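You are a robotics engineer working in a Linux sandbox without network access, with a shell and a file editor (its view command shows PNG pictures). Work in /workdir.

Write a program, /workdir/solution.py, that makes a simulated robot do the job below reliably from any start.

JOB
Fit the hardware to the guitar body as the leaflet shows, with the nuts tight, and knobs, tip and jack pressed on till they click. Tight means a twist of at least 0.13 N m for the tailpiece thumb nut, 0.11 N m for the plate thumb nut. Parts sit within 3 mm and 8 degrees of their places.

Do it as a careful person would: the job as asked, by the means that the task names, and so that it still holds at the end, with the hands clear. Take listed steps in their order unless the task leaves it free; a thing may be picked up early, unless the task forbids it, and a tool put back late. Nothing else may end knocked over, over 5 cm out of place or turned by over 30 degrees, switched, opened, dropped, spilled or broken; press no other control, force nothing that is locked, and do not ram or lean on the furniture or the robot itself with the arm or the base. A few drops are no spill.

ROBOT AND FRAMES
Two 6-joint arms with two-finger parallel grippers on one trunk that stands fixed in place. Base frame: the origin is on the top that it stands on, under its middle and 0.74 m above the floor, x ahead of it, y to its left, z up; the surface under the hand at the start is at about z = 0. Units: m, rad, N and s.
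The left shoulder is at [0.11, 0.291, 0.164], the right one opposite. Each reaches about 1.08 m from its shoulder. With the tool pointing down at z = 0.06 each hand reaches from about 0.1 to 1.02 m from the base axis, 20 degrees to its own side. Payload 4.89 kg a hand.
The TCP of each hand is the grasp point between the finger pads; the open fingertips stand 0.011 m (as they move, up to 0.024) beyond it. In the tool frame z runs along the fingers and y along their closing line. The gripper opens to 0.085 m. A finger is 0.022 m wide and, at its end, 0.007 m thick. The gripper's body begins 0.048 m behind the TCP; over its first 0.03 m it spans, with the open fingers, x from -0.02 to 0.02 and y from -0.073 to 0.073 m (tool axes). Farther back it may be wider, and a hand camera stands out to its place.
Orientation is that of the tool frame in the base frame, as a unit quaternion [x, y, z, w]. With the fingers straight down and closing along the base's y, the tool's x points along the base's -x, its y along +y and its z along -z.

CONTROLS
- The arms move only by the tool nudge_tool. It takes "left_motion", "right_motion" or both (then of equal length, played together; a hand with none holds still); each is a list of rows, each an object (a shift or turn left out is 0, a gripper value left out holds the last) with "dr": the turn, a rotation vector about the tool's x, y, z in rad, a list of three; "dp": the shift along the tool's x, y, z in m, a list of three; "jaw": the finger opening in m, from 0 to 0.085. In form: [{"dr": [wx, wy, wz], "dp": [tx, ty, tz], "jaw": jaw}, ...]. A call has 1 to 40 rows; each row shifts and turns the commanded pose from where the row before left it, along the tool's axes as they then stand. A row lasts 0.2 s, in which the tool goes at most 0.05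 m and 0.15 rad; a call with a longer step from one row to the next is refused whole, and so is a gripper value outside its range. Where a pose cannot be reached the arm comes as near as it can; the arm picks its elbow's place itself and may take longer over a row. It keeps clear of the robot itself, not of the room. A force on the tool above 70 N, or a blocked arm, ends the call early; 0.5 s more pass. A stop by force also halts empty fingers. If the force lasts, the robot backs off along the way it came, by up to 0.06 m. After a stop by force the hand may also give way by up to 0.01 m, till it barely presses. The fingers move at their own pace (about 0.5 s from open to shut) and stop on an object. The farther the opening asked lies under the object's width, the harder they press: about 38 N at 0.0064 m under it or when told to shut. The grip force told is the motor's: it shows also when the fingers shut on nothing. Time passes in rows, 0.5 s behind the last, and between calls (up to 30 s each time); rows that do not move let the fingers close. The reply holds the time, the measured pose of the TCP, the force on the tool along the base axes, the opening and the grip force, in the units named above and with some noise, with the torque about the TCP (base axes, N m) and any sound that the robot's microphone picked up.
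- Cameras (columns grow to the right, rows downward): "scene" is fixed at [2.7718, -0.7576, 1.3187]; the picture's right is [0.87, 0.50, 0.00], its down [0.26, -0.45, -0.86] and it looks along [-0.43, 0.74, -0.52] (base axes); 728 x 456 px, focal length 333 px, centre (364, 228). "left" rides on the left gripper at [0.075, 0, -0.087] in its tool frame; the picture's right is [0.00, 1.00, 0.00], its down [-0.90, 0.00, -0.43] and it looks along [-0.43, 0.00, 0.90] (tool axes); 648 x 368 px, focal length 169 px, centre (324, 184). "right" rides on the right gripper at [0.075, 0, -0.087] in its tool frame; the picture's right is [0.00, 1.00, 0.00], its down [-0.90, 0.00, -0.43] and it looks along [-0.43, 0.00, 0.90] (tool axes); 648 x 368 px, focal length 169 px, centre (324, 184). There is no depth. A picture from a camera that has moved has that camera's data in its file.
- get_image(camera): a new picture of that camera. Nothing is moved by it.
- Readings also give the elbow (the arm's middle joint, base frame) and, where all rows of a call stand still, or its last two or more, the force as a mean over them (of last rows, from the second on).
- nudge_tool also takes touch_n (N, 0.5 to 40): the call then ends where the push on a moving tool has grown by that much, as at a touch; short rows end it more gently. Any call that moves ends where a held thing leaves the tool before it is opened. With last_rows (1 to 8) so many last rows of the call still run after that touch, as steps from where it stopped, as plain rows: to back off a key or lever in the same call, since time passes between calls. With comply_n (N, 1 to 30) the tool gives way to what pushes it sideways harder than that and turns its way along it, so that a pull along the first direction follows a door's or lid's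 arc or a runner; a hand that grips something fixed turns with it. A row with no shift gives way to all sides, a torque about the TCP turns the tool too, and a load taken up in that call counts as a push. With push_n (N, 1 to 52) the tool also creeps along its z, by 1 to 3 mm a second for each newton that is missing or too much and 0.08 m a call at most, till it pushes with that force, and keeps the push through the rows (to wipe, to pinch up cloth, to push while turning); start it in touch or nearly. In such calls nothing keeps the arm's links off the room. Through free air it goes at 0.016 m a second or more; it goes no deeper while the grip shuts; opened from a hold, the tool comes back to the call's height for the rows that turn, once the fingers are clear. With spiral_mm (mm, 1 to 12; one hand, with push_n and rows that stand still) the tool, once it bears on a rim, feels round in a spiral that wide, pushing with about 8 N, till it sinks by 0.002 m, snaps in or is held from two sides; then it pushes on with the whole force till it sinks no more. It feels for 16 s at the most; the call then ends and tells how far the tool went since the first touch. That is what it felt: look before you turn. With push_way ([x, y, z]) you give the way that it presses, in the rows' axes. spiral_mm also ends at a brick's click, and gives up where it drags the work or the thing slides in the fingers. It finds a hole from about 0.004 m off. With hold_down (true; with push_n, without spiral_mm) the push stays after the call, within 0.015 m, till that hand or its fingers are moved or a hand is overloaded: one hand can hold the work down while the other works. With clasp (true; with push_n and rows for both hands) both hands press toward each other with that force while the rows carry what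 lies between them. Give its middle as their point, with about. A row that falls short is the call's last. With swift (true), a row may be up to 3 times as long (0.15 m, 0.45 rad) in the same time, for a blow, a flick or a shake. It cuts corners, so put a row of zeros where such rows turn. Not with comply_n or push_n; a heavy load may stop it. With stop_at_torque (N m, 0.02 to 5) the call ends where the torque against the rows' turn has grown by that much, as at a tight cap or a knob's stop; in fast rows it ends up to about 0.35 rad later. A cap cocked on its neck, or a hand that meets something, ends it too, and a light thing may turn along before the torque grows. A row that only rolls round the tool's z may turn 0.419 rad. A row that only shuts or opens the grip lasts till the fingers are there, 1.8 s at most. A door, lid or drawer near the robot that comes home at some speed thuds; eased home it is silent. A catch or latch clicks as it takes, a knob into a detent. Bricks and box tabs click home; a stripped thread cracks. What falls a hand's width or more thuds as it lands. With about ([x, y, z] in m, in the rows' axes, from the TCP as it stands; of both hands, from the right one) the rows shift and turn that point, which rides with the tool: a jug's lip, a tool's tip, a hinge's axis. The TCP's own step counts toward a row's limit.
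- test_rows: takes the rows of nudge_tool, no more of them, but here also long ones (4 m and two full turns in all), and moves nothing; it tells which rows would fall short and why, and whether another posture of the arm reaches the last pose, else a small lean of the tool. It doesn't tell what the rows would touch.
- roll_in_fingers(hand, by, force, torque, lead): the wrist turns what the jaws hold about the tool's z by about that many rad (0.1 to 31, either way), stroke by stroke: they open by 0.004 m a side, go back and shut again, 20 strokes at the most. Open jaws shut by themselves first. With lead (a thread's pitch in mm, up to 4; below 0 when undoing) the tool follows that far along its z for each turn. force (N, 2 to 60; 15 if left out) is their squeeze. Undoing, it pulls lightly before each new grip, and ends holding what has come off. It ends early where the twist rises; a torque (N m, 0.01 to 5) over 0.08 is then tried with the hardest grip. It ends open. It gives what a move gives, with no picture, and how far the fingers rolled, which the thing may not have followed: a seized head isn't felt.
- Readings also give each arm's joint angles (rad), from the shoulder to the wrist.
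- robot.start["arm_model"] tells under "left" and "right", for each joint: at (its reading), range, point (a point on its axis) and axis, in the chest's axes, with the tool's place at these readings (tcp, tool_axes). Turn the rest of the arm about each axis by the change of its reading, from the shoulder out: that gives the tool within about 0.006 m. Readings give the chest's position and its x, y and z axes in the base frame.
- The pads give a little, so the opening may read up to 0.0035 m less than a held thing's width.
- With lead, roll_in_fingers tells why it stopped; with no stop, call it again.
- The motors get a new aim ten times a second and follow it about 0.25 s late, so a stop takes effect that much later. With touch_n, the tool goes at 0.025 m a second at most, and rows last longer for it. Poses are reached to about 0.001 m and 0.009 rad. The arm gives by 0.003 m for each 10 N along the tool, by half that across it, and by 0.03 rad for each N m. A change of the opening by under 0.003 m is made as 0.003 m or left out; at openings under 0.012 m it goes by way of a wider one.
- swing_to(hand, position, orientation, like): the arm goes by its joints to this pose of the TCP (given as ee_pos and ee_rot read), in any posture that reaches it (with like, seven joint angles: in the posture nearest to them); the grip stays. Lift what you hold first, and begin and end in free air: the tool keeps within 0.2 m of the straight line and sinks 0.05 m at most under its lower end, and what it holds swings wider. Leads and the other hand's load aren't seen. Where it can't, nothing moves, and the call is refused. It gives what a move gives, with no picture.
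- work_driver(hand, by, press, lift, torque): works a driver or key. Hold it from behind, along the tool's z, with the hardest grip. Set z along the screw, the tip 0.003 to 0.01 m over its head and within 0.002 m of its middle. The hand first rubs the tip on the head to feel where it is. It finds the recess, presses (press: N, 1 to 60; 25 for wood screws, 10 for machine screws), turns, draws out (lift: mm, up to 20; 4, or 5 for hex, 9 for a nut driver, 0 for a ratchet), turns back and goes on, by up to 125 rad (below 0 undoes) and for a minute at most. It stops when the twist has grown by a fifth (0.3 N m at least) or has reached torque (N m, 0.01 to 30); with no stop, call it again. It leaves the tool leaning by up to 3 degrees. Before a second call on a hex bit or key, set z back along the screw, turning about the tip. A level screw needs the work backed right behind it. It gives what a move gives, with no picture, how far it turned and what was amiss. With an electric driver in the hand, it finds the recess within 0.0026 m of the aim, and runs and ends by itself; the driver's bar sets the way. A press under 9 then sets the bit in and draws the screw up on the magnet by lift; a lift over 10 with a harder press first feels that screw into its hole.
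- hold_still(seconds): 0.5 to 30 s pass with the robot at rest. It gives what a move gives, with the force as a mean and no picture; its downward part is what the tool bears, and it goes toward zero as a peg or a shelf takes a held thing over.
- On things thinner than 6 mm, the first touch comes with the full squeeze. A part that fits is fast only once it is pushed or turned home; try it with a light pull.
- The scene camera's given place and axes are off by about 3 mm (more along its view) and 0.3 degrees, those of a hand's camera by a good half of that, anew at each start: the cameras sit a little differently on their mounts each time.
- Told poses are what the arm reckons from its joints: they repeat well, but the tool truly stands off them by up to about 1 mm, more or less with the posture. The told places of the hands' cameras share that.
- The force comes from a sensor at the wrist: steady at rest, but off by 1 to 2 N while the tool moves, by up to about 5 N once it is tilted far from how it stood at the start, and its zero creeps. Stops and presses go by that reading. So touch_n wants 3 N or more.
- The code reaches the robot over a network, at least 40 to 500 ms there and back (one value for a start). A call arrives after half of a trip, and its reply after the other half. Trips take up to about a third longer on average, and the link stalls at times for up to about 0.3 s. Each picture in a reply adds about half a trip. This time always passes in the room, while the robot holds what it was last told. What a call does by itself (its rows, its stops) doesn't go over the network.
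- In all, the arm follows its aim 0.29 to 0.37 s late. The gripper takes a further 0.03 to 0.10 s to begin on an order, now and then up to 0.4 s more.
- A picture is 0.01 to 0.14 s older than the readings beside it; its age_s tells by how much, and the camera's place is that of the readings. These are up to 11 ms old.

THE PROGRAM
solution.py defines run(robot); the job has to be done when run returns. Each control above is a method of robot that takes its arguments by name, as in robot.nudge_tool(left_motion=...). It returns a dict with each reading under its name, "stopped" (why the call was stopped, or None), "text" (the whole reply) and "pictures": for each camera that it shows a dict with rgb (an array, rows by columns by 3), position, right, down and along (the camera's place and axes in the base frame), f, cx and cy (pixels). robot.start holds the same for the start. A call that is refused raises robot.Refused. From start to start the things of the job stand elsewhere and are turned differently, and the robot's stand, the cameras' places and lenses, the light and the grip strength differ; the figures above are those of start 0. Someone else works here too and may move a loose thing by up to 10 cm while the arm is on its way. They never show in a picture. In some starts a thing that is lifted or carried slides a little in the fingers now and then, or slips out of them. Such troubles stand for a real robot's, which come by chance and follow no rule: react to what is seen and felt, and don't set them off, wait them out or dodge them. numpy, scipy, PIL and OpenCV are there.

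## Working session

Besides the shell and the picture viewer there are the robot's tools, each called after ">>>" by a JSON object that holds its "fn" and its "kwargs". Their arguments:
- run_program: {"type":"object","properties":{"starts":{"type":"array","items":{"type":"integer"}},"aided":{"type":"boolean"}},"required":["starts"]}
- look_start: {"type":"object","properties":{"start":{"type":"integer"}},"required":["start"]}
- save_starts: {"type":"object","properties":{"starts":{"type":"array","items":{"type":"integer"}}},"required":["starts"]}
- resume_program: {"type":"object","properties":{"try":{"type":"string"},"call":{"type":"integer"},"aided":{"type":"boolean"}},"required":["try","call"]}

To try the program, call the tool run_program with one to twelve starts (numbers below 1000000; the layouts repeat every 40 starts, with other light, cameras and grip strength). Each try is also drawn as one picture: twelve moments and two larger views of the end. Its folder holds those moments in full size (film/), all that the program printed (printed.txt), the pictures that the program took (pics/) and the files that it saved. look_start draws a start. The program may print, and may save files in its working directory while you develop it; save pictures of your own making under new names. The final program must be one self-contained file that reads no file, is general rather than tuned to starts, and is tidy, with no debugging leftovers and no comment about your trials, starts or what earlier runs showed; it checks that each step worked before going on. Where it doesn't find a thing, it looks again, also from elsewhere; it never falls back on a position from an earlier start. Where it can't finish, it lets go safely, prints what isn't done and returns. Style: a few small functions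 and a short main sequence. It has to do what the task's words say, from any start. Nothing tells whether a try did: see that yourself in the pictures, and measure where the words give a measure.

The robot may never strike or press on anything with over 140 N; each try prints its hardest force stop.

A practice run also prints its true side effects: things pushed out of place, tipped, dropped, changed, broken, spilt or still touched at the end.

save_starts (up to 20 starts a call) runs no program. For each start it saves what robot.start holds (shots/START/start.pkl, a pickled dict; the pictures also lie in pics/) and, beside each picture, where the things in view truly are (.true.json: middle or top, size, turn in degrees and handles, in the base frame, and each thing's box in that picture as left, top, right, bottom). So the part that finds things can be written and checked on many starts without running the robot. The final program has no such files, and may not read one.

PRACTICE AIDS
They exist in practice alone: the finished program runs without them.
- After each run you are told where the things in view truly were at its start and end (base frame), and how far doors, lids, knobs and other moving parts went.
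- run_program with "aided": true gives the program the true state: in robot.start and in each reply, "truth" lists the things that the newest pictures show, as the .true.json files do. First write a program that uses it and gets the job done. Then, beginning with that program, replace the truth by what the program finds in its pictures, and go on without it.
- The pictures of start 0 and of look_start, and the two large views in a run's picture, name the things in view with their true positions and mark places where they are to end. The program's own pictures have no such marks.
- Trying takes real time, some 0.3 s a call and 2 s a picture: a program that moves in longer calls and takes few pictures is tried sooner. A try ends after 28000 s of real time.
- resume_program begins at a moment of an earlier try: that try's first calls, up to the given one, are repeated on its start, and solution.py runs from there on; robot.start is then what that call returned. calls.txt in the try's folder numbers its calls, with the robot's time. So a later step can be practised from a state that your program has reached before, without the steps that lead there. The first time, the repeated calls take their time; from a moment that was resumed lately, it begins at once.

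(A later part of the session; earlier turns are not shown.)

View /workdir/pics/m.png

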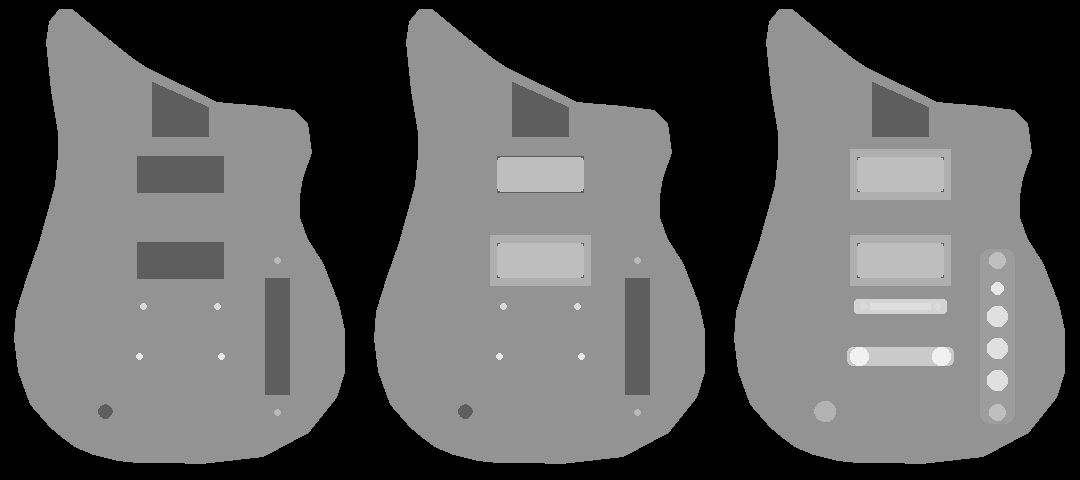

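```bash
cd /workdir; wc -l src/*.py dev/tail.py; cat src/a_core.py src/b_arm.py
```

```text
  274 src/a_core.py
  143 src/b_arm.py
  116 src/c_body.py
  165 src/d_parts.py
  166 src/e_bench.py
  137 src/f_find.py
  144 src/g_hold.py
  171 src/h_fit.py
   91 dev/tail.py
 1407 total
"""Fits the hardware to the guitar body, in the order of the leaflet."""
from contextlib import suppress
from itertools import product

import cv2
import numpy as np
from numpy.lib.stride_tricks import sliding_window_view
from scipy.interpolate import CubicSpline
from scipy.spatial.transform import Rotation

MM = 0.001
X, Y, Z = np.eye(3)
DOWN = np.diag([-1.0, 1.0, -1.0])


class Trouble(Exception):
    """A step did not work. If a part was dropped, place tells where."""

    def __init__(self, text, place=None):
        super().__init__(text)
        self.place = place


# ---------------------------------------------------------------- geometry

def rot(vector):
    return Rotation.from_rotvec(vector).as_matrix()


def rotvec(matrix):
    return Rotation.from_matrix(matrix).as_rotvec()


def wrap(angle):
    return (angle + np.pi) % (2 * np.pi) - np.pi


def unit(vectors):
    return vectors / np.linalg.norm(vectors, axis=-1, keepdims=True)


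def twist_and_lean(matrix):
    """Splits a rotation into a turn about the vertical and the lean that follows it."""
    quat = Rotation.from_matrix(matrix).as_quat()
    twist = wrap(2 * np.arctan2(quat[2], quat[3]))
    return twist, rotvec(matrix @ rot(-twist * Z))


class Pose:
    def __init__(self, p=(0, 0, 0), R=np.eye(3)):
        self.p, self.R = np.array(p, float), np.array(R, float)

    def __matmul__(self, other):
        if isinstance(other, Pose):
            return Pose(self @ other.p, self.R @ other.R)
        return np.asarray(other) @ self.R.T + self.p

    def __add__(self, shift):
        return Pose(self.p + shift, self.R)

    def inv(self):
        return Pose(-self.p @ self.R, self.R.T)

    def at_height(self, z):
        return Pose([*self.p[:2], z], self.R)

    @property
    def yaw(self):
        return np.arctan2(self.R[1, 0], self.R[0, 0])


def level(p, yaw=0.0):
    return Pose(p, rot(yaw * Z))


def pointing_down(p, yaw=0.0):
    """A tool pose; the fingers close across the direction yaw, and the camera is behind."""
    return Pose(p, rot(yaw * Z) @ DOWN)


class Outline:
    """Edge points and the ways along the edge; the outside is on the right hand, seen from above."""

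    def __init__(self, points, ways):
        self.points, self.ways = np.reshape(points, (-1, 3)), np.reshape(ways, (-1, 3))

    def __add__(self, other):
        return Outline(np.vstack([self.points, other.points]), np.vstack([self.ways, other.ways]))

    def __neg__(self):
        return Outline(self.points, -self.ways)

    def moved(self, pose):
        return Outline(pose @ self.points, self.ways @ pose.R.T)

    def cast(self, eye):
        """The outline as an eye sees it on the plane z = 0."""
        here, ahead = (eye + (p - eye) * eye[2] / (eye[2] - p[:, 2:]) for p in (self.points, self.points + MM * self.ways))
        return Outline(here, unit(ahead - here + 1e-12))

    def inside(self):
        return self.points - 2.5 * MM * np.cross(self.ways, Z)


def mm(*values):
    return np.array(values) * MM


def along(corners, spacing):
    """Evenly spaced points on the lines from corner to corner."""
    steps = np.diff(corners, axis=0)
    ends = np.cumsum([0, *np.linalg.norm(steps, axis=1)])
    count = max(2, round(ends[-1] / spacing))
    lengths = (np.arange(count) + 0.5) * ends[-1] / count
    line = np.searchsorted(ends, lengths) - 1
    return Outline(corners[line] + (lengths - ends[line])[:, None] * unit(steps[line]), unit(steps[line]))


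def rounded(length, width, radius, z=0, x=0, y=0):
    """The corners of a rounded rectangle, or of a circle, from measures in mm."""
    angles = (np.arange(32) + 0.5) * np.pi / 16
    arc = np.column_stack([np.cos(angles), np.sin(angles), np.zeros(32)])
    return (radius * arc + np.sign(arc) * [length / 2 - radius, width / 2 - radius, 0] + [x, y, z]) * MM


def around(corners, spacing):
    return along(np.vstack([corners, corners[:1]]), spacing)


def silhouette(pieces, eye, spacing):
    """The outline that convex pieces show to an eye."""
    ahead = unit(np.vstack(pieces).mean(axis=0) - eye)
    across = unit(np.cross(ahead, np.eye(3)[abs(ahead).argmin()]))

    def flat(points):
        local = (points - eye) @ np.column_stack([across, np.cross(across, ahead), ahead])
        return (local[:, :2] / local[:, 2:]).astype(np.float32)

    hulls = [piece[cv2.convexHull(flat(piece), returnPoints=False).ravel()] for piece in pieces]
    outlines = []
    for hull in hulls:
        edge = around(hull, spacing)
        shown = np.ones(len(edge.points), bool)
        for other in (flat(other) for other in hulls if other is not hull):
            way, to = unit(np.roll(other, -1, axis=0) - other), flat(edge.points)[:, None] - other
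            shown &= (way[:, 0] * to[..., 1] - way[:, 1] * to[..., 0]).min(axis=1) < 0.3 * MM / np.linalg.norm(eye)
        outlines.append(Outline(edge.points[shown], edge.ways[shown]))
    return sum(outlines[1:], outlines[0])


# ---------------------------------------------------------------- pictures

CLEAR_ROWS = 196    # the fingers show below this row of a hand camera


class View:
    """A picture of a hand camera, corrected for the camera's mount and colour cast.

    colours holds, as logarithms, the brightness against the bench top, the redness and the yellowness.
    """

    def __init__(self, picture, mount, balance, zero=0.0):
        self.rgb = picture['rgb'][:CLEAR_ROWS] * np.float32(balance)
        logs = cv2.GaussianBlur(np.log((self.rgb + 10) / 138), (0, 0), 0.5)
        self.colours = logs @ np.float32([[1 / 3, 1, 0], [1 / 3, -1, 1], [1 / 3, 0, -1]])
        axes = np.column_stack([picture['right'], picture['down'], picture['along']])
        self.camera = Pose(picture['position'] - zero * Z, rot(rotvec(axes))) @ mount
        self.f, self.centre = picture['f'], np.array([picture['cx'], picture['cy']]) - 0.5

    def pixels(self, points, camera=None):
        local = (camera or self.camera).inv() @ points
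        return self.centre + self.f * local[..., :2] / np.maximum(local[..., 2:], MM)

    def shows(self, point, margin=0):
        return np.all(abs(self.pixels(point) - [self.centre[0], CLEAR_ROWS / 2]) < [self.centre[0] - margin, CLEAR_ROWS / 2 - margin])

    def plan(self, image, points):
        """The image's values at an array of points."""
        pixels = self.pixels(points)
        return read(image, pixels if pixels.ndim == 3 else pixels[None]).reshape(*pixels.shape[:-1], -1)


def read(image, pixels):
    """The image's values at a 2-D array of pixels; NaN outside of it."""
    values = cv2.remap(image, pixels.astype(np.float32), None, cv2.INTER_LINEAR, borderValue=[np.nan] * 4)
    return values.reshape(*pixels.shape[:2], -1)


def blueness(view):
    return view.rgb[..., 2] - view.rgb[..., 0]


def brightness(view):
    return 60 * np.log(view.rgb.mean(axis=2) + 10)


def grid(centre, half_x, half_y, cell):
    xs, ys = (np.arange(-round(h / cell), round(h / cell) + 1) * cell for h in (half_x, half_y))
    return np.stack(np.meshgrid(xs, ys, [0.0], indexing='ij'), -1)[:, :, 0] + centre


def edge_field(image, contrast):
    """Edges as complex numbers of size up to 1. The angle is the way in which a grey image falls, or twice the
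    direction across an edge in a colour image."""
    down, right = np.gradient(image, axis=(0, 1))
    slope = np.nan_to_num(down + 1j * right).astype(np.complex64)
    power = (abs(slope) ** 2).sum(axis=2) + contrast ** 2
    return -slope[..., 0] / np.sqrt(power) if image.shape[2] == 1 else (slope ** 2).sum(axis=2) / power


def stamp(field, points, cell, margin):
    """For each point, the field's values at that offset from each cell that lies within the field's margin."""
    offsets = np.clip(np.round(points[:, :2] / cell).astype(int), -margin, margin) + margin
    return sliding_window_view(field, np.subtract(field.shape, 2 * margin))[offsets[:, 0], offsets[:, 1]]


def outward(outline):
    return (outline.ways[:, 1] - 1j * outline.ways[:, 0]).astype(np.complex64)


def find_edges(view, image, outline, camera, reach, contrast):
    """Where, within reach pixels of each point, the image falls most steeply outwards (changes most, if in colour)."""
    at = view.pixels(outline.points, camera)
    way = unit(view.pixels(outline.points + MM * outline.ways, camera) - at + 1e-9) @ [[0, 1], [-1, 0]]
    steps = np.arange(-reach - 1, reach + 1.01, 0.25)
    profile = read(image, at[:, None] + steps[:, None] * way[:, None])
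    fall = profile[:, :-8] - profile[:, 8:]
    fall = np.nan_to_num(fall[..., 0] if fall.shape[2] == 1 else np.linalg.norm(fall, axis=2))
    peak = fall.argmax(axis=1)
    top = fall.max(axis=1)
    weight = np.maximum(fall - 0.6 * top[:, None], 0) * (abs(np.arange(fall.shape[1]) - peak[:, None]) <= 5)
    offset = weight @ steps[4:-4] / (weight.sum(axis=1) + 1e-9)
    seen = np.isfinite(profile).all(axis=(1, 2))
    found = seen & (top > contrast) & (peak > 0) & (peak < fall.shape[1] - 1)
    return seen.sum(), outline.points[found], (at + offset[:, None] * way)[found], way[found]


def match(views, channel, shape, pose, play, reaches, contrast, mount_play=(0,) * 6):
    """Moves a pose (and the camera's mount) till a shape lies on the edges in the views.

    shape gives the outline for an eye's place in its frame; play tells how far each of x, y, z and the turns
    about its own axes may be off. Blur makes a thing look a little fatter or thinner, which is allowed for.
    Returns the pose, the share of the outline that was met, and the change to the mount.
    """
    play = np.concatenate([play, mount_play, [0.2]])
    free = play > 0
    images = [cv2.GaussianBlur(channel(view), (0, 0), 0.6) for view in views]

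    def unpack(values):
        change = np.zeros(13)
        change[free] = values * play[free]
        return Pose(pose.p + change[:3], pose.R @ rot(change[3:6])), Pose(change[6:9], rot(change[9:12]))

    def misses(values):
        placed, mount = unpack(values)
        return np.concatenate([((view.pixels(placed @ point, view.camera @ mount) - pixel) * way).sum(axis=1)
                               for view, (point, pixel, way) in zip(views, edges)]) + values[-1] * play[-1]

    values = np.zeros(free.sum())
    for reach in reaches:
        (placed, mount), edges, seen = unpack(values), [], 0
        for view, image in zip(views, images):
            outline = shape(placed.inv() @ view.camera.p).moved(placed)
            count, points, pixels, ways = find_edges(view, image, outline, view.camera @ mount, reach, contrast)
            edges.append((placed.inv() @ points, pixels, ways))
            seen += count
        miss = misses(values)
        slopes = np.column_stack([misses(values + 0.01 * e) - miss for e in np.eye(len(values))]) / 0.01
        for _ in range(5):
            weighted = slopes.T / (1 + (miss / (0.2 * reach)) ** 2) / 0.4 ** 2
            values = values - np.linalg.solve(weighted @ slopes + np.eye(len(values)), weighted @ miss + values)
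            miss = misses(values)
    placed, mount = unpack(values)
    return placed, (abs(miss) < 0.7).sum() / max(seen, 8), mount


# ---------------------------------------------------------------- arms

UPPER_ARM, FOREARM, SHOULDER_Z, SIDE_STEP, WRIST, HAND = 0.425, 0.392, 0.164, 0.134, 0.1, 0.242
CAMERA = np.array([0.075, 0, -0.087])
OPEN = 0.085


def finger_tips(opening):
    """How far the fingertips stand beyond the TCP."""
    return np.interp(opening, [0, 0.02, 0.035, 0.05, 0.06, 0.085], [0.024, 0.0242, 0.0233, 0.021, 0.0189, 0.011])


class Arm:
    def __init__(self, robot, side):
        self.robot, self.side = robot, side
        self.inward = -1 if side == 'left' else 1
        self.base = np.array([*robot.start['arm_model'][side]['point'][0][:2], SHOULDER_Z])
        self.mount, self.balance, self.zero, self.fastened = Pose(), np.ones(3), 0.0, False
        self.take(robot.start)

    def take(self, reply, aim=None):
        """Notes the readings. The arm lands a little off its aim, so the aim is reckoned as a running mean."""
        def value(name):
            return np.array(reply[f'{self.side}_{name}'])
        self.pose = Pose(value('ee_pos') - self.zero * Z, Rotation.from_quat(value('ee_rot')).as_matrix())
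        self.opening, self.joints = value('width'), value('joint angles')
        self.holding = value('grip_force') > 8 and self.opening > 4 * MM
        self.stopped = reply['stopped']
        self.fastened |= 'snap' in reply['text'].partition('heard')[2]
        way = np.linalg.norm(aim.p - self.aim.p) if aim else 0
        self.arrived = aim and not self.stopped and np.linalg.norm(self.pose.p - aim.p) < 2.5 * MM + 0.015 * way
        self.trust = 1 - 1 / (1.05 + self.trust + (way / 0.06) ** 2) if self.arrived else 1
        aim = aim or self.pose
        self.aim = Pose(aim.p + self.trust * (self.pose.p - aim.p), rot(self.trust * rotvec(self.pose.R @ aim.R.T)) @ aim.R)

    def nudge(self, rows, aim=None, **options):
        self.take(self.robot.nudge_tool(**{f'{self.side}_motion': rows}, **options), aim)

    def look(self):
        return View(self.robot.get_image(camera=self.side)['pictures'][self.side], self.mount, self.balance, self.zero)

    def bearing(self, pose):
        """The direction in which the arm stretches out to a pose."""
        x, y = (pose @ (-HAND * Z) - self.base)[:2]
        return np.arctan2(y, x) - self.inward * np.arcsin(min(SIDE_STEP / np.hypot(x, y), 1))

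    def wrist_link(self, pose):
        """The direction of the link that carries the hand."""
        return unit(np.cross(pose.R[:, 2], rot(self.bearing(pose) * Z) @ Y))

    def wrist_turn(self, pose):
        x, y, _ = -self.wrist_link(pose) @ pose.R
        return np.arctan2(y, x)

    def balls(self, pose):
        """Centres and radii of balls that cover arm and hand at a pose; None if it is out of reach."""
        ahead = rot(self.bearing(pose) * Z) @ X
        aside = self.inward * np.cross(Z, ahead)
        head = pose @ (-HAND * Z)
        wrist = head - WRIST * self.wrist_link(pose) - SIDE_STEP * aside
        span = np.linalg.norm(wrist - self.base)
        if not 0.15 < span < UPPER_ARM + FOREARM - 0.015 or abs(self.wrist_turn(pose)) > 2.9:
            return None
        rise = (np.arctan2((wrist - self.base)[2], (wrist - self.base) @ ahead)
                + np.arccos((span ** 2 + UPPER_ARM ** 2 - FOREARM ** 2) / (2 * span * UPPER_ARM)))
        elbow = self.base + UPPER_ARM * (np.cos(rise) * ahead + np.sin(rise) * Z)
        links = [(self.base, self.base + 0.158 * aside, 0.06), (self.base + SIDE_STEP * aside, elbow + SIDE_STEP * aside, 0.054), (elbow, wrist, 0.045),
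                 (wrist, wrist + SIDE_STEP * aside, 0.045), (head, pose @ (-0.11 * Z), 0.045),
                 (pose @ [0, -0.055, -0.065], pose @ [0, 0.055, -0.065], 0.022),
                 (pose @ (CAMERA - 0.02 * Y - 0.01 * Z), pose @ (CAMERA + 0.02 * Y - 0.01 * Z), 0.025)]
        return (np.vstack([np.linspace(a, b, 20) for a, b, _ in links]), np.repeat([r for _, _, r in links], 20))

    def path(self, start, goal, step):
        """Poses on the straight way to a goal; the wrist turns the way round that its stops allow."""
        (twist, lean), (end_twist, end_lean) = twist_and_lean(start.R @ DOWN), twist_and_lean(goal.R @ DOWN)
        spin = self.wrist_turn(goal) - self.wrist_turn(start) + wrap(self.bearing(goal) - self.bearing(start))
        spin += wrap(end_twist - twist - spin)
        count = int(max(np.linalg.norm(goal.p - start.p) / step, (abs(spin) + np.linalg.norm(end_lean - lean)) / 0.14))
        return [Pose(start.p + t * (goal.p - start.p), rot(lean + t * (end_lean - lean)) @ rot((twist + t * spin) * Z) @ DOWN)
                for t in np.linspace(0, 1, count + 2)[1:]]

    def follow(self, goals, jaw=None, step=0.045, **options):
        poses = [self.aim]
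        for goal in goals:
            poses += self.path(poses[-1], goal, step)
        rows = [{'dp': (a.inv() @ b.p).tolist(), 'dr': rotvec(a.R.T @ b.R).tolist()} for a, b in zip(poses, poses[1:])]
        if jaw is not None:
            rows[0]['jaw'] = float(min(jaw, OPEN))
        for first in range(0, len(rows), 40):
            self.nudge(rows[first:first + 40], poses[:first + 41][-1], **options)
            if self.stopped:
                break

    def go(self, *goals, **options):
        carrying = self.holding and options.get('jaw') is None
        self.follow(goals, **options)
        if not self.arrived and not self.stopped:
            self.follow(goals[-1:], **options)
        if carrying and not self.holding:
            raise Trouble('a part slipped from the fingers', Pose(self.pose.p, self.pose.R @ DOWN))
        if not self.arrived:
            raise Trouble(f'the {self.side} arm did not get there ({self.stopped or "out of reach"})')

    def settle(self, goal):
        """Bobs up and down till the tool stands squarely over a goal."""
        self.go(goal, step=0.015)
        for slack in (0.25, 0.25, 0.25, 0.3, 0.3, 0.35, 0.35, 0.4):
            if np.linalg.norm((self.pose.p - goal.p)[:2]) < slack * MM:
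                break
            self.go(goal + 4 * MM * Z, goal)

    def touch(self, goal, beyond, way=-Z, force=5):
        """Goes straight on along a way, till a little beyond a goal or till something is felt. Returns how far short
        of the goal it ended."""
        self.follow([self.aim + ((goal.p - self.aim.p) @ way + beyond) * way], step=1.5 * MM, touch_n=force)
        return (goal.p - self.pose.p) @ way

    def push(self, force, rows, **options):
        self.nudge([{}] * rows, push_n=force, **options)

    def rise(self, height=0.04):
        """Straight up in one row, which also takes back what is left of a push."""
        self.nudge([{'dp': (height * self.pose.R[2]).tolist()}])

    def jaw(self, opening):
        self.nudge([{'jaw': float(np.clip(opening, 0, OPEN))}], self.aim)

    def elbow_up(self):
        """Swings an arm that stands bent over backwards into the usual posture."""
        if abs(wrap(self.inward * self.joints[0] - self.bearing(self.pose))) < 0.3:
            return
        self.go(pointing_down(self.base + [0.026, -0.22 * self.inward, 0.26]))
        for ahead, out, up in ((0.36, 0, 0.26), (0.3, 0, 0.3), (0.25, -0.05, 0.3), (0.36, 0.05, 0.3), (0.36, 0.2, 0.24)):
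            goal = pointing_down(self.base + [ahead, -out * self.inward, up])
            like = [self.inward * self.bearing(goal), -0.3, 0, 1.7, 1.4, np.pi / 2, -self.inward * self.wrist_turn(goal)]
            try:
                return self.take(self.robot.swing_to(hand=self.side, position=goal.p.tolist(), like=like,
                                                     orientation=Rotation.from_matrix(goal.R).as_quat().tolist()))
            except self.robot.Refused:
                continue
        raise Trouble(f'the {self.side} arm could not be unfolded')
```

```bash
cd /workdir; cat src/c_body.py src/d_parts.py
```

```text
# ---------------------------------------------------------------- the guitar body and the leaflet

# Body frame: on the top face in the middle of the bridge pickup's cavity, x towards the tail.
BODY_TOP = 0.0435
BODY_RIM = np.array([
    (-191.8, -32.7), (-201.6, -48.0), (-230.0, -82.7), (-251.4, -107.9), (-250.9, -120.6), (-238.7, -130.7),
    (-217.5, -134.1), (-169.5, -129.4), (-128.3, -122.0), (-104.7, -121.9), (-75.0, -124.9), (-17.5, -141.1),
    (16.5, -152.7), (50.8, -164.1), (77.9, -166.0), (110.8, -162.3), (144.5, -149.5), (167.3, -129.9),
    (176.8, -118.2), (185.6, -105.8), (194.4, -86.7), (200.4, -63.2), (202.3, -42.2), (202.5, -12.2),
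    (202.8, 20.8), (196.5, 83.3), (171.9, 127.8), (137.4, 156.2), (111.5, 163.6), (69.6, 164.5), (43.3, 158.5),
    (1.6, 141.8), (-20.7, 126.6), (-43.3, 119.3), (-64.3, 119.2), (-82.0, 122.1), (-107.6, 130.8),
    (-137.0, 126.8), (-149.8, 114.3), (-153.2, 90.6), (-154.7, 72.6), (-155.5, 57.7), (-158.5, 36.7)]) * MM
NECK_POCKET = mm((-153, 27.9, 0), (-124.3, 27.9, 0), (-124.3, -27.9, 0), (-178, -27.9, 0))
CAVITIES = {'cream pickup': rounded(36.1, 87, 0.1, x=-86), 'black pickup': rounded(36.1, 87, 0.1),
            'control plate': rounded(115.5, 24.5, 0.1, x=76.1, y=96.9), 'barrel jack': rounded(13.6, 13.6, 6.8, x=151.1, y=-75.2)}
CAVITY_FLOOR = BODY_TOP - 0.0156
POSTS = [(46, -37, 21), (46, 37, 21), (96, -41, 25), (96, 41, 25), (0, 97, 11), (152, 97, 11)]
SHAFTS = [(u, 97, 18) for u in (28, 56, 88, 120)]


def body_outline(fitted):
    """The edges of the blue top face that the fitted parts leave bare."""
    lengths = np.cumsum([0, *np.linalg.norm(np.diff(BODY_RIM, axis=0), axis=1)])
    curve = CubicSpline(lengths, np.column_stack([BODY_RIM, np.zeros(len(BODY_RIM))]))
    stations = np.arange(0, lengths[-1], 10 * MM)
    return sum((-around(corners, 6 * MM) for name, corners in CAVITIES.items() if name not in [seat.part.name for seat in fitted]),
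               Outline(curve(stations), unit(curve(stations, 1))) + along(NECK_POCKET, 7 * MM))


def body_relief(fitted):
    """The height of the body with the fitted parts, for each square millimetre of its frame."""
    shapes = [(BODY_RIM, BODY_TOP)] + [(corners, CAVITY_FLOOR) for corners in (NECK_POCKET, *CAVITIES.values())]
    solids = [seat.home @ piece for seat in fitted for piece in seat.part.pieces]
    solids += [rounded(6, 6, 3, z, u, v) for u, v, z in POSTS + SHAFTS * any(seat.part is PLATE for seat in fitted)]
    shapes += sorted(((cv2.convexHull(np.float32(solid[:, :2]))[:, 0], BODY_TOP + solid[:, 2].max()) for solid in solids),
                     key=lambda shape: shape[1])
    relief = np.zeros((600, 600))
    for corners, height in shapes:
        cv2.fillPoly(relief, [np.int32(np.round(corners[:, 1::-1] / MM + 300))], height)
    return relief


SLIDE = (0.02, 0.02, 0, 0, 0, 0.1)      # the play of a thing that lies flat at a known height


def spot_body(view, outline):
    """The body's pose from a picture that shows most of it, or None."""
    cell, margin = 4 * MM, 70
    places = grid([0.58, 0.25, BODY_TOP], 0.2 + margin * cell, 0.3 + margin * cell, cell)
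    field = edge_field(view.plan(cv2.GaussianBlur(blueness(view), (0, 0), 1.5), places), 4)
    best, pose = -np.inf, None
    for yaw in np.radians(np.arange(0, 360, 3)):
        turned = outline.moved(level(np.zeros(3), yaw))
        scores = np.tensordot(outward(turned).conj(), stamp(field, turned.points, cell, margin), 1).real
        if scores.max() > best:
            best, pose = scores.max(), level(places[margin:-margin, margin:-margin].reshape(-1, 3)[scores.argmax()], yaw)
    pose, share, _ = match([view], blueness, lambda eye: outline, pose, SLIDE, (5, 3, 2), 10)
    return pose if share > 0.5 else None


def white_balance(view):
    """The gains that make the bench top, the greyest thing in a view from high up, mid grey."""
    samples = view.plan(view.rgb, grid([0.55, view.camera.p[1], 0], 0.22, 0.5, 0.01)).reshape(-1, 3) + 1
    samples = samples[np.isfinite(samples[:, 0])]
    grey = np.ones(3)
    for _ in range(3):
        tint = np.log(samples / grey).std(axis=1)
        grey = np.median(samples[tint <= np.percentile(tint, 35)], axis=0)
    return 128 / grey


# Leaflet frame: on the bench under the middle of the top edge, x towards the reader.
LEAFLET_LEAN, LEAFLET_HALF, LEAFLET_LENGTH = np.radians(29.5), 0.213, 0.303
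LEAFLET_FACE = Pose([0, 0, 0.264], rot((np.pi / 2 - LEAFLET_LEAN) * Y))     # x down the sheet, z out of it
LEAFLET_PROP = Pose([0.036, 0, 0.2], rot(np.radians(112) * Y))


def spot_leaflet(view):
    """The leaflet's pose, or None: a bright top edge over a dark title, on a sheet full of print."""
    light = brightness(view)
    ink = np.minimum(cv2.morphologyEx(light, cv2.MORPH_BLACKHAT, np.ones((9, 9))) / 30, 1)
    glint = np.minimum(cv2.morphologyEx(light, cv2.MORPH_TOPHAT, np.ones((5, 5))) / 15, 1)
    ink, glint = cv2.GaussianBlur(ink, (0, 0), 1.5), cv2.GaussianBlur(glint, (0, 0), 0.8)
    across, title = np.linspace(-0.2, 0.2, 21), np.linspace(-0.195, 0.158, 21)
    cues = [(glint, 0, across, 1), (ink, 0, across, -1), (ink, -0.01, across, -1), (ink, 0.016, title, 1),
            (ink, 0.026, title, 1), (ink, 0.02, [-0.195, -0.185, 0.148, 0.158], 0.5),
            (ink, 0.02, [-0.212, -0.209, 0.172, 0.18, 0.19, 0.2], -0.7),
            (glint, 0, [-0.208, -0.2, 0.2, 0.208], 0.3), (glint, 0, [-0.23, -0.222, 0.222, 0.23], -0.3)]

    def score(places, yaw):
        total = 0
        for image, down, sideways, weight in cues:
            points = level(np.zeros(3), yaw) @ LEAFLET_FACE @ np.array([[down, y, 0] for y in sideways])
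            total += weight * np.nan_to_num(view.plan(image, places.reshape(-1, 1, 3) + points)).mean(axis=(1, 2))
        return total

    pose = level([0.22, 0.17, 0])
    for places, yaws in ((grid(0, 0.15, 0.33, 4 * MM)[:, ::2], np.arange(-24, 25, 1.5)),
                         (grid(0, 0.012, 0.08, 1.5 * MM)[:, ::2], np.arange(-2.5, 2.6, 0.5))):
        places, yaws = places + pose.p, pose.yaw + np.radians(yaws)
        scores = np.array([score(places, yaw) for yaw in yaws])
        turn, place = np.unravel_index(scores.argmax(), scores.shape)
        pose = level(places.reshape(-1, 3)[place], yaws[turn])
    return pose if scores.max() > 0.9 else None


def gap_to_leaflet(balls, leaflet):
    """The least gap between some balls and the sheet or the prop behind it."""
    centres, radii = balls
    gaps = []
    for face, length, half in ((LEAFLET_FACE, LEAFLET_LENGTH, LEAFLET_HALF), (LEAFLET_PROP, 0.215, 0.115)):
        local = (leaflet @ face).inv() @ centres
        gaps.append(np.linalg.norm(local - np.clip(local, [0, -half, -4 * MM], [length, half, 0]), axis=1) - radii)
    return np.min(gaps)


# ---------------------------------------------------------------- the parts

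BOARD_TOP = 0.009


def slab(length, width, radius, low, high, x=0, y=0):
    return np.vstack([rounded(length, width, radius, z, x, y) for z in (low, high)])


def drum(diameter, low, high, bevel=0):
    return np.vstack([slab(diameter, diameter, diameter / 2, low, high - bevel),
                      rounded(diameter - 2 * bevel, diameter - 2 * bevel, diameter / 2 - bevel, high)])


class Part:
    """A kind of part. Its frame lies in its middle, with x along it and z up as it is fitted.

    pieces are convex; depth is how far the fingers reach down its sides; colour and spread are in the units of
    View.colours; marks are places (x, z) on its top or bottom that differ from the rest of it by about tint, and so
    tell which way round it lies, unless it is reversible; gains tell what brightness, redness and yellowness count
    for in its edges.
    """

    def __init__(self, name, pieces, depth, colour, spread, marks, tint=(-0.3, 0, 0), gains=(100, 170, 170), reversible=False):
        self.name, self.pieces, self.depth, self.reversible = name, pieces, depth * MM, reversible
        self.colour, self.spread, self.tint, self.gains = np.float32([colour, spread, tint, gains])
        self.marks = np.insert(mm(*marks), 1, 0, axis=1)
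        self.corners = np.vstack(pieces)
        self.size, self.top = np.ptp(self.corners, axis=0), self.corners[:, 2].max()
        self.round = self.size[0] < 0.03
        self.cell = max(self.size[0] / 40, 1.25 * MM)

    def under(self, turn):
        """How far its lowest point lies under its middle."""
        return -(self.corners @ turn[2]).min()

    def foot(self, pose):
        return pose.p[2] - self.under(pose.R)

    def standing(self, pose, floor):
        """A pose set upright on a floor."""
        return level([*pose.p[:2], floor + self.under(np.eye(3))], pose.yaw)

    def rests(self):
        """The ways in which it can lie, each with the turns about the vertical that look different."""
        yaws = np.arange(0, np.pi, 3.6 * self.cell / self.size.max())
        if self.round:
            rests = [(np.eye(3), [0]), (rot((1.31 if self is JACK else np.pi / 2) * Y), [*yaws, *yaws + np.pi]), (rot(np.pi * X), [0])]
        else:
            rests = [(rot(lean * X), yaws) for lean in (0, np.pi / 2, np.pi)]
        return rests[:3 - self.reversible]

    def edges(self, turn, eye):
        """The edges that show best: the rim of the face that is up, but the silhouette of a round part that lies."""
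        if abs(turn[2, 2]) > 0.7 or not self.round:
            eye = 0.25 * np.round(turn[2])
        return silhouette(self.pieces, eye, 1.3 * self.cell)

    def likeness(self, seen):
        return np.float32(np.nan_to_num(1 / (1 + (((seen - self.colour) / self.spread) ** 4).sum(axis=-1))))


PICKUP, POLES = [slab(86, 35, 5, -14, 14)], [(x, 14) for x in np.linspace(-23, 23, 6)]
FRAME = ([np.vstack([rounded(101, 7, 1, 4, y=21.5 * s), rounded(101, 5, 1, -4, y=22.5 * s)]) for s in (-1, 1)]
         + [np.vstack([rounded(7, 50, 1, 4, x=47 * s), rounded(5, 50, 1, -4, x=48 * s)]) for s in (-1, 1)])
STEEL = (-0.25, 0.05, 0.06), (0.9, 0.16, 0.22)
CREAM_PICKUP = Part('cream pickup', PICKUP, 10, (0.3, 0.06, 0.11), (0.5, 0.12, 0.13), POLES, (-0.15, 0, 0))
BLACK_PICKUP = Part('black pickup', PICKUP, 10, (-1.0, 0, 0), (0.9, 0.15, 0.15), POLES, (0.15, 0, 0))
RING = Part('pickup ring', FRAME, 6.5, (0.45, 0.02, -0.01), (0.5, 0.1, 0.1), [(-25, 4), (0, 4), (25, 4)], reversible=True)
COLLAR = Part('bridge collar', [drum(15, -4, 4, 0.7)], 6.5, (-0.2, 0.23, 0.7), (0.9, 0.14, 0.35), [(0, 4)], reversible=True)
TAILPIECE = Part('tailpiece', [slab(106, 18, 5, -6.5, 6.5)], 11, (-1.15, -0.02, -0.02), (0.85, 0.15, 0.15), [(-41, 6.5), (41, 6.5)],
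                 reversible=True)
BRIDGE = Part('guitar bridge', [slab(92, 14, 3, -7, 4), slab(60, 7, 0.5, 4, 7)], 12, (-0.35, 0.08, 0.3), (0.9, 0.17, 0.45),
              [(x, 5.5) for x in np.linspace(-25, 25, 6)], (0, 0, 0.3))
TAIL_NUT = Part('tailpiece thumb nut', [drum(18.6, -5.5, 5.5, 1.3)], 7, *STEEL, [(0, 5.5)], reversible=True)
JACK = Part('barrel jack', [drum(20.7, 2, 10.5, 0.6), drum(13, -10, 2)], 8, *STEEL, [(0, 10.5)])
PLATE = Part('control plate', [slab(174, 34, 11, -4, -1.3), slab(112, 22, 8, -15, -4)], 5.7, (0.3, 0.03, 0), (0.5, 0.1, 0.12),
             [(23, 0.1), (-9, 0.1)])
PLATE_NUT = Part('plate thumb nut', [drum(16, -5, 5, 1.3)], 6.5, (-1.4, 0.02, -0.02), (0.85, 0.2, 0.2), [(0, 5)], reversible=True)
TIP = Part('switch tip', [drum(11.5, -8.2, 8.2, 2.5)], 12, (-0.7, 1.05, -0.02), (0.8, 0.5, 0.22), [(0, -8.2)])
KNOB = Part('guitar knob', [drum(20, -8.5, 8.5, 2.4)], 12, (-0.3, 0.46, 0.9), (0.7, 0.2, 0.45), [(0, -8.5)], gains=(130, 60, 60))


def mosaic(part, views, places):
    """The edges and the part's colour at some places, summed over the views, and their weight: steep views count most."""
    edges, like, total = 0, 0, 0
    for view in views:
        plan = view.plan(view.colours, places)
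        weight = np.float32(unit(view.camera.p - places)[..., 2] ** 6 * np.isfinite(plan[..., 0]))
        edges, like, total = edges + weight * edge_field(plan * part.gains, 3), like + weight * part.likeness(plan), total + weight
    return edges, like, total


def rate(outline, yaw, edges, like, cell, margin):
    """For each cell, how well edges run along each of the four sides of an outline, and how right the colour inside is."""
    sides = np.round((np.angle(outward(outline)) - yaw) / (np.pi / 2)) % 4 == np.arange(4)[:, None]
    weights = np.complex64(sides / np.maximum(sides.sum(axis=1, keepdims=True), 1) * outward(outline).conj() ** 2)
    return np.vstack([np.tensordot(weights, stamp(edges, outline.points, cell, margin), 1).real,
                      stamp(like, outline.inside()[::2], cell, margin).mean(axis=0, keepdims=True)])


def spot(part, views, centre, half, floors):
    """Scores and rough poses of what looks like the part round a centre, the best first.

    In a small field each view is held against the outline that it would show, in a wide one all against that from above.
    """
    groups = [([view], view.camera.p) for view in views] if max(half) < 0.05 else [(views, None)]
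    cell, margin = part.cell, int(0.65 * np.linalg.norm(part.size) / part.cell)
    found = []
    for (rest, yaws), floor in product(part.rests(), floors):
        middle = np.array([*centre[:2], floor + part.under(rest)])
        rim = (part.edges(rest, 0.25 * rest[2]).points @ rest[2]).mean() * Z
        places = grid(middle + rim, *np.add(half, margin * cell), cell)
        layers = [mosaic(part, group, places) for group, _ in groups]
        total, scores = 0.05 + sum(layer[2] for layer in layers), []
        for yaw in yaws:
            turn, rates = rot(yaw * Z) @ rest, 0
            for (edges, like, _), (_, eye) in zip(layers, groups):
                eye = 0.25 * Z if eye is None else eye - middle
                outline = part.edges(turn, eye @ turn).moved(Pose(-rim, turn)).cast(eye - rim)
                rates = rates + rate(outline, yaw, edges / total, like / total, cell, margin)
            scores.append(np.prod(np.maximum(rates[:4], 0.03), axis=0) ** 0.25 * rates[4])
        best, turn = np.max(scores, axis=0), np.argmax(scores, axis=0)
        found += [(best[i, j], Pose(places[i + margin, j + margin] - rim, rot(yaws[turn[i, j]] * Z) @ rest))
                  for i, j in np.argwhere((best > 0.1) & (best == cv2.dilate(best, np.ones((11, 11)))))]
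    return sorted(found, key=lambda entry: -entry[0])


def fit(part, views, pose, tilted=False):
    """Refines a rough pose, on the level or tilted. Returns a score, made of edges, colour and marks, and the pose."""
    def shape(eye):
        return part.edges(pose.R, eye)

    turns = np.multiply([0.1 if part.round else 3 * part.size[1], 0.1, 0.1 * (not part.round)], tilted or np.round(abs(pose.R[2])))
    fitted, share, _ = match(views, lambda view: view.colours * part.gains, shape, pose, (0.003, 0.003, 0.002 * tilted, *turns),
                             (3, 2, 2, 1.5) if part.round else (4, 3, 3, 2, 2, 1.5), 6)
    like, marked = [], []
    for view in views:
        eye = fitted.inv() @ view.camera.p
        inside = view.plan(view.colours, shape(eye).moved(fitted).inside())
        like += [*part.likeness(inside[np.isfinite(inside[:, 0])])]
        if unit(eye)[2] * np.sign(part.marks[0, 2]) > (-0.3 if part is BRIDGE else 0.3):
            marked += [*(view.plan(view.colours, fitted @ part.marks) - np.nanmedian(inside, axis=0)) @ part.tint]
    marked = np.maximum(np.nanmean(marked) / (part.tint @ part.tint), 0) if np.isfinite(marked).any() else 0.5
    fitted.why = share, np.mean(like), marked
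    return np.nan_to_num(share * np.mean(like) * (0.5 + marked / (1 + marked))), fitted


def recognise(part, views, centre, floors):
    """Scores and poses that a part may have near a centre, in views from close by; the best first."""
    found = spot(part, views, centre, [0.02 if part.round else 0.03] * 2, floors)
    rough = [pose for up in (1, 0, -1) for pose in [pose for _, pose in found if round(pose.R[2, 2]) == up][:4]]
    rough += [part.standing(pose, part.foot(pose)) for pose in rough if pose.R[2, 2] < -0.7]
    rough += [Pose(pose.p, rot(np.pi * Z) @ pose.R) for pose in rough if part is PLATE or round(pose.R[2, 2]) == 0]
    results = [fit(part, views, pose) for pose in rough]
    rough = [pose for pose in rough if not part.round or round(pose.R[2, 2]) == 0]
    for _, pose in [] if part.round else sorted(results, key=lambda result: -result[0])[:3]:
        rough += [Pose(pose.p, rot(lean * pose.R[:, 0]) @ pose.R) for lean in (-0.5, -0.25, 0.25, 0.5)]
        rough += [Pose(pose.p, rot(lean * np.cross(Z, pose.R[:, 0])) @ pose.R) for lean in (-0.45, -0.22, 0.22, 0.45)]
    for score, pose in (fit(part, views, pose, tilted=True) for pose in rough):
        afloat = part.foot(pose) - np.clip(part.foot(pose), min(floors), max(floors) + 0.005)
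        results.append(((0.9 if abs(pose.R[2, 0]) > 0.07 else 0.72) * score / (1 + (afloat / 0.005) ** 2), pose))
    return sorted(results, key=lambda result: -result[0])
```

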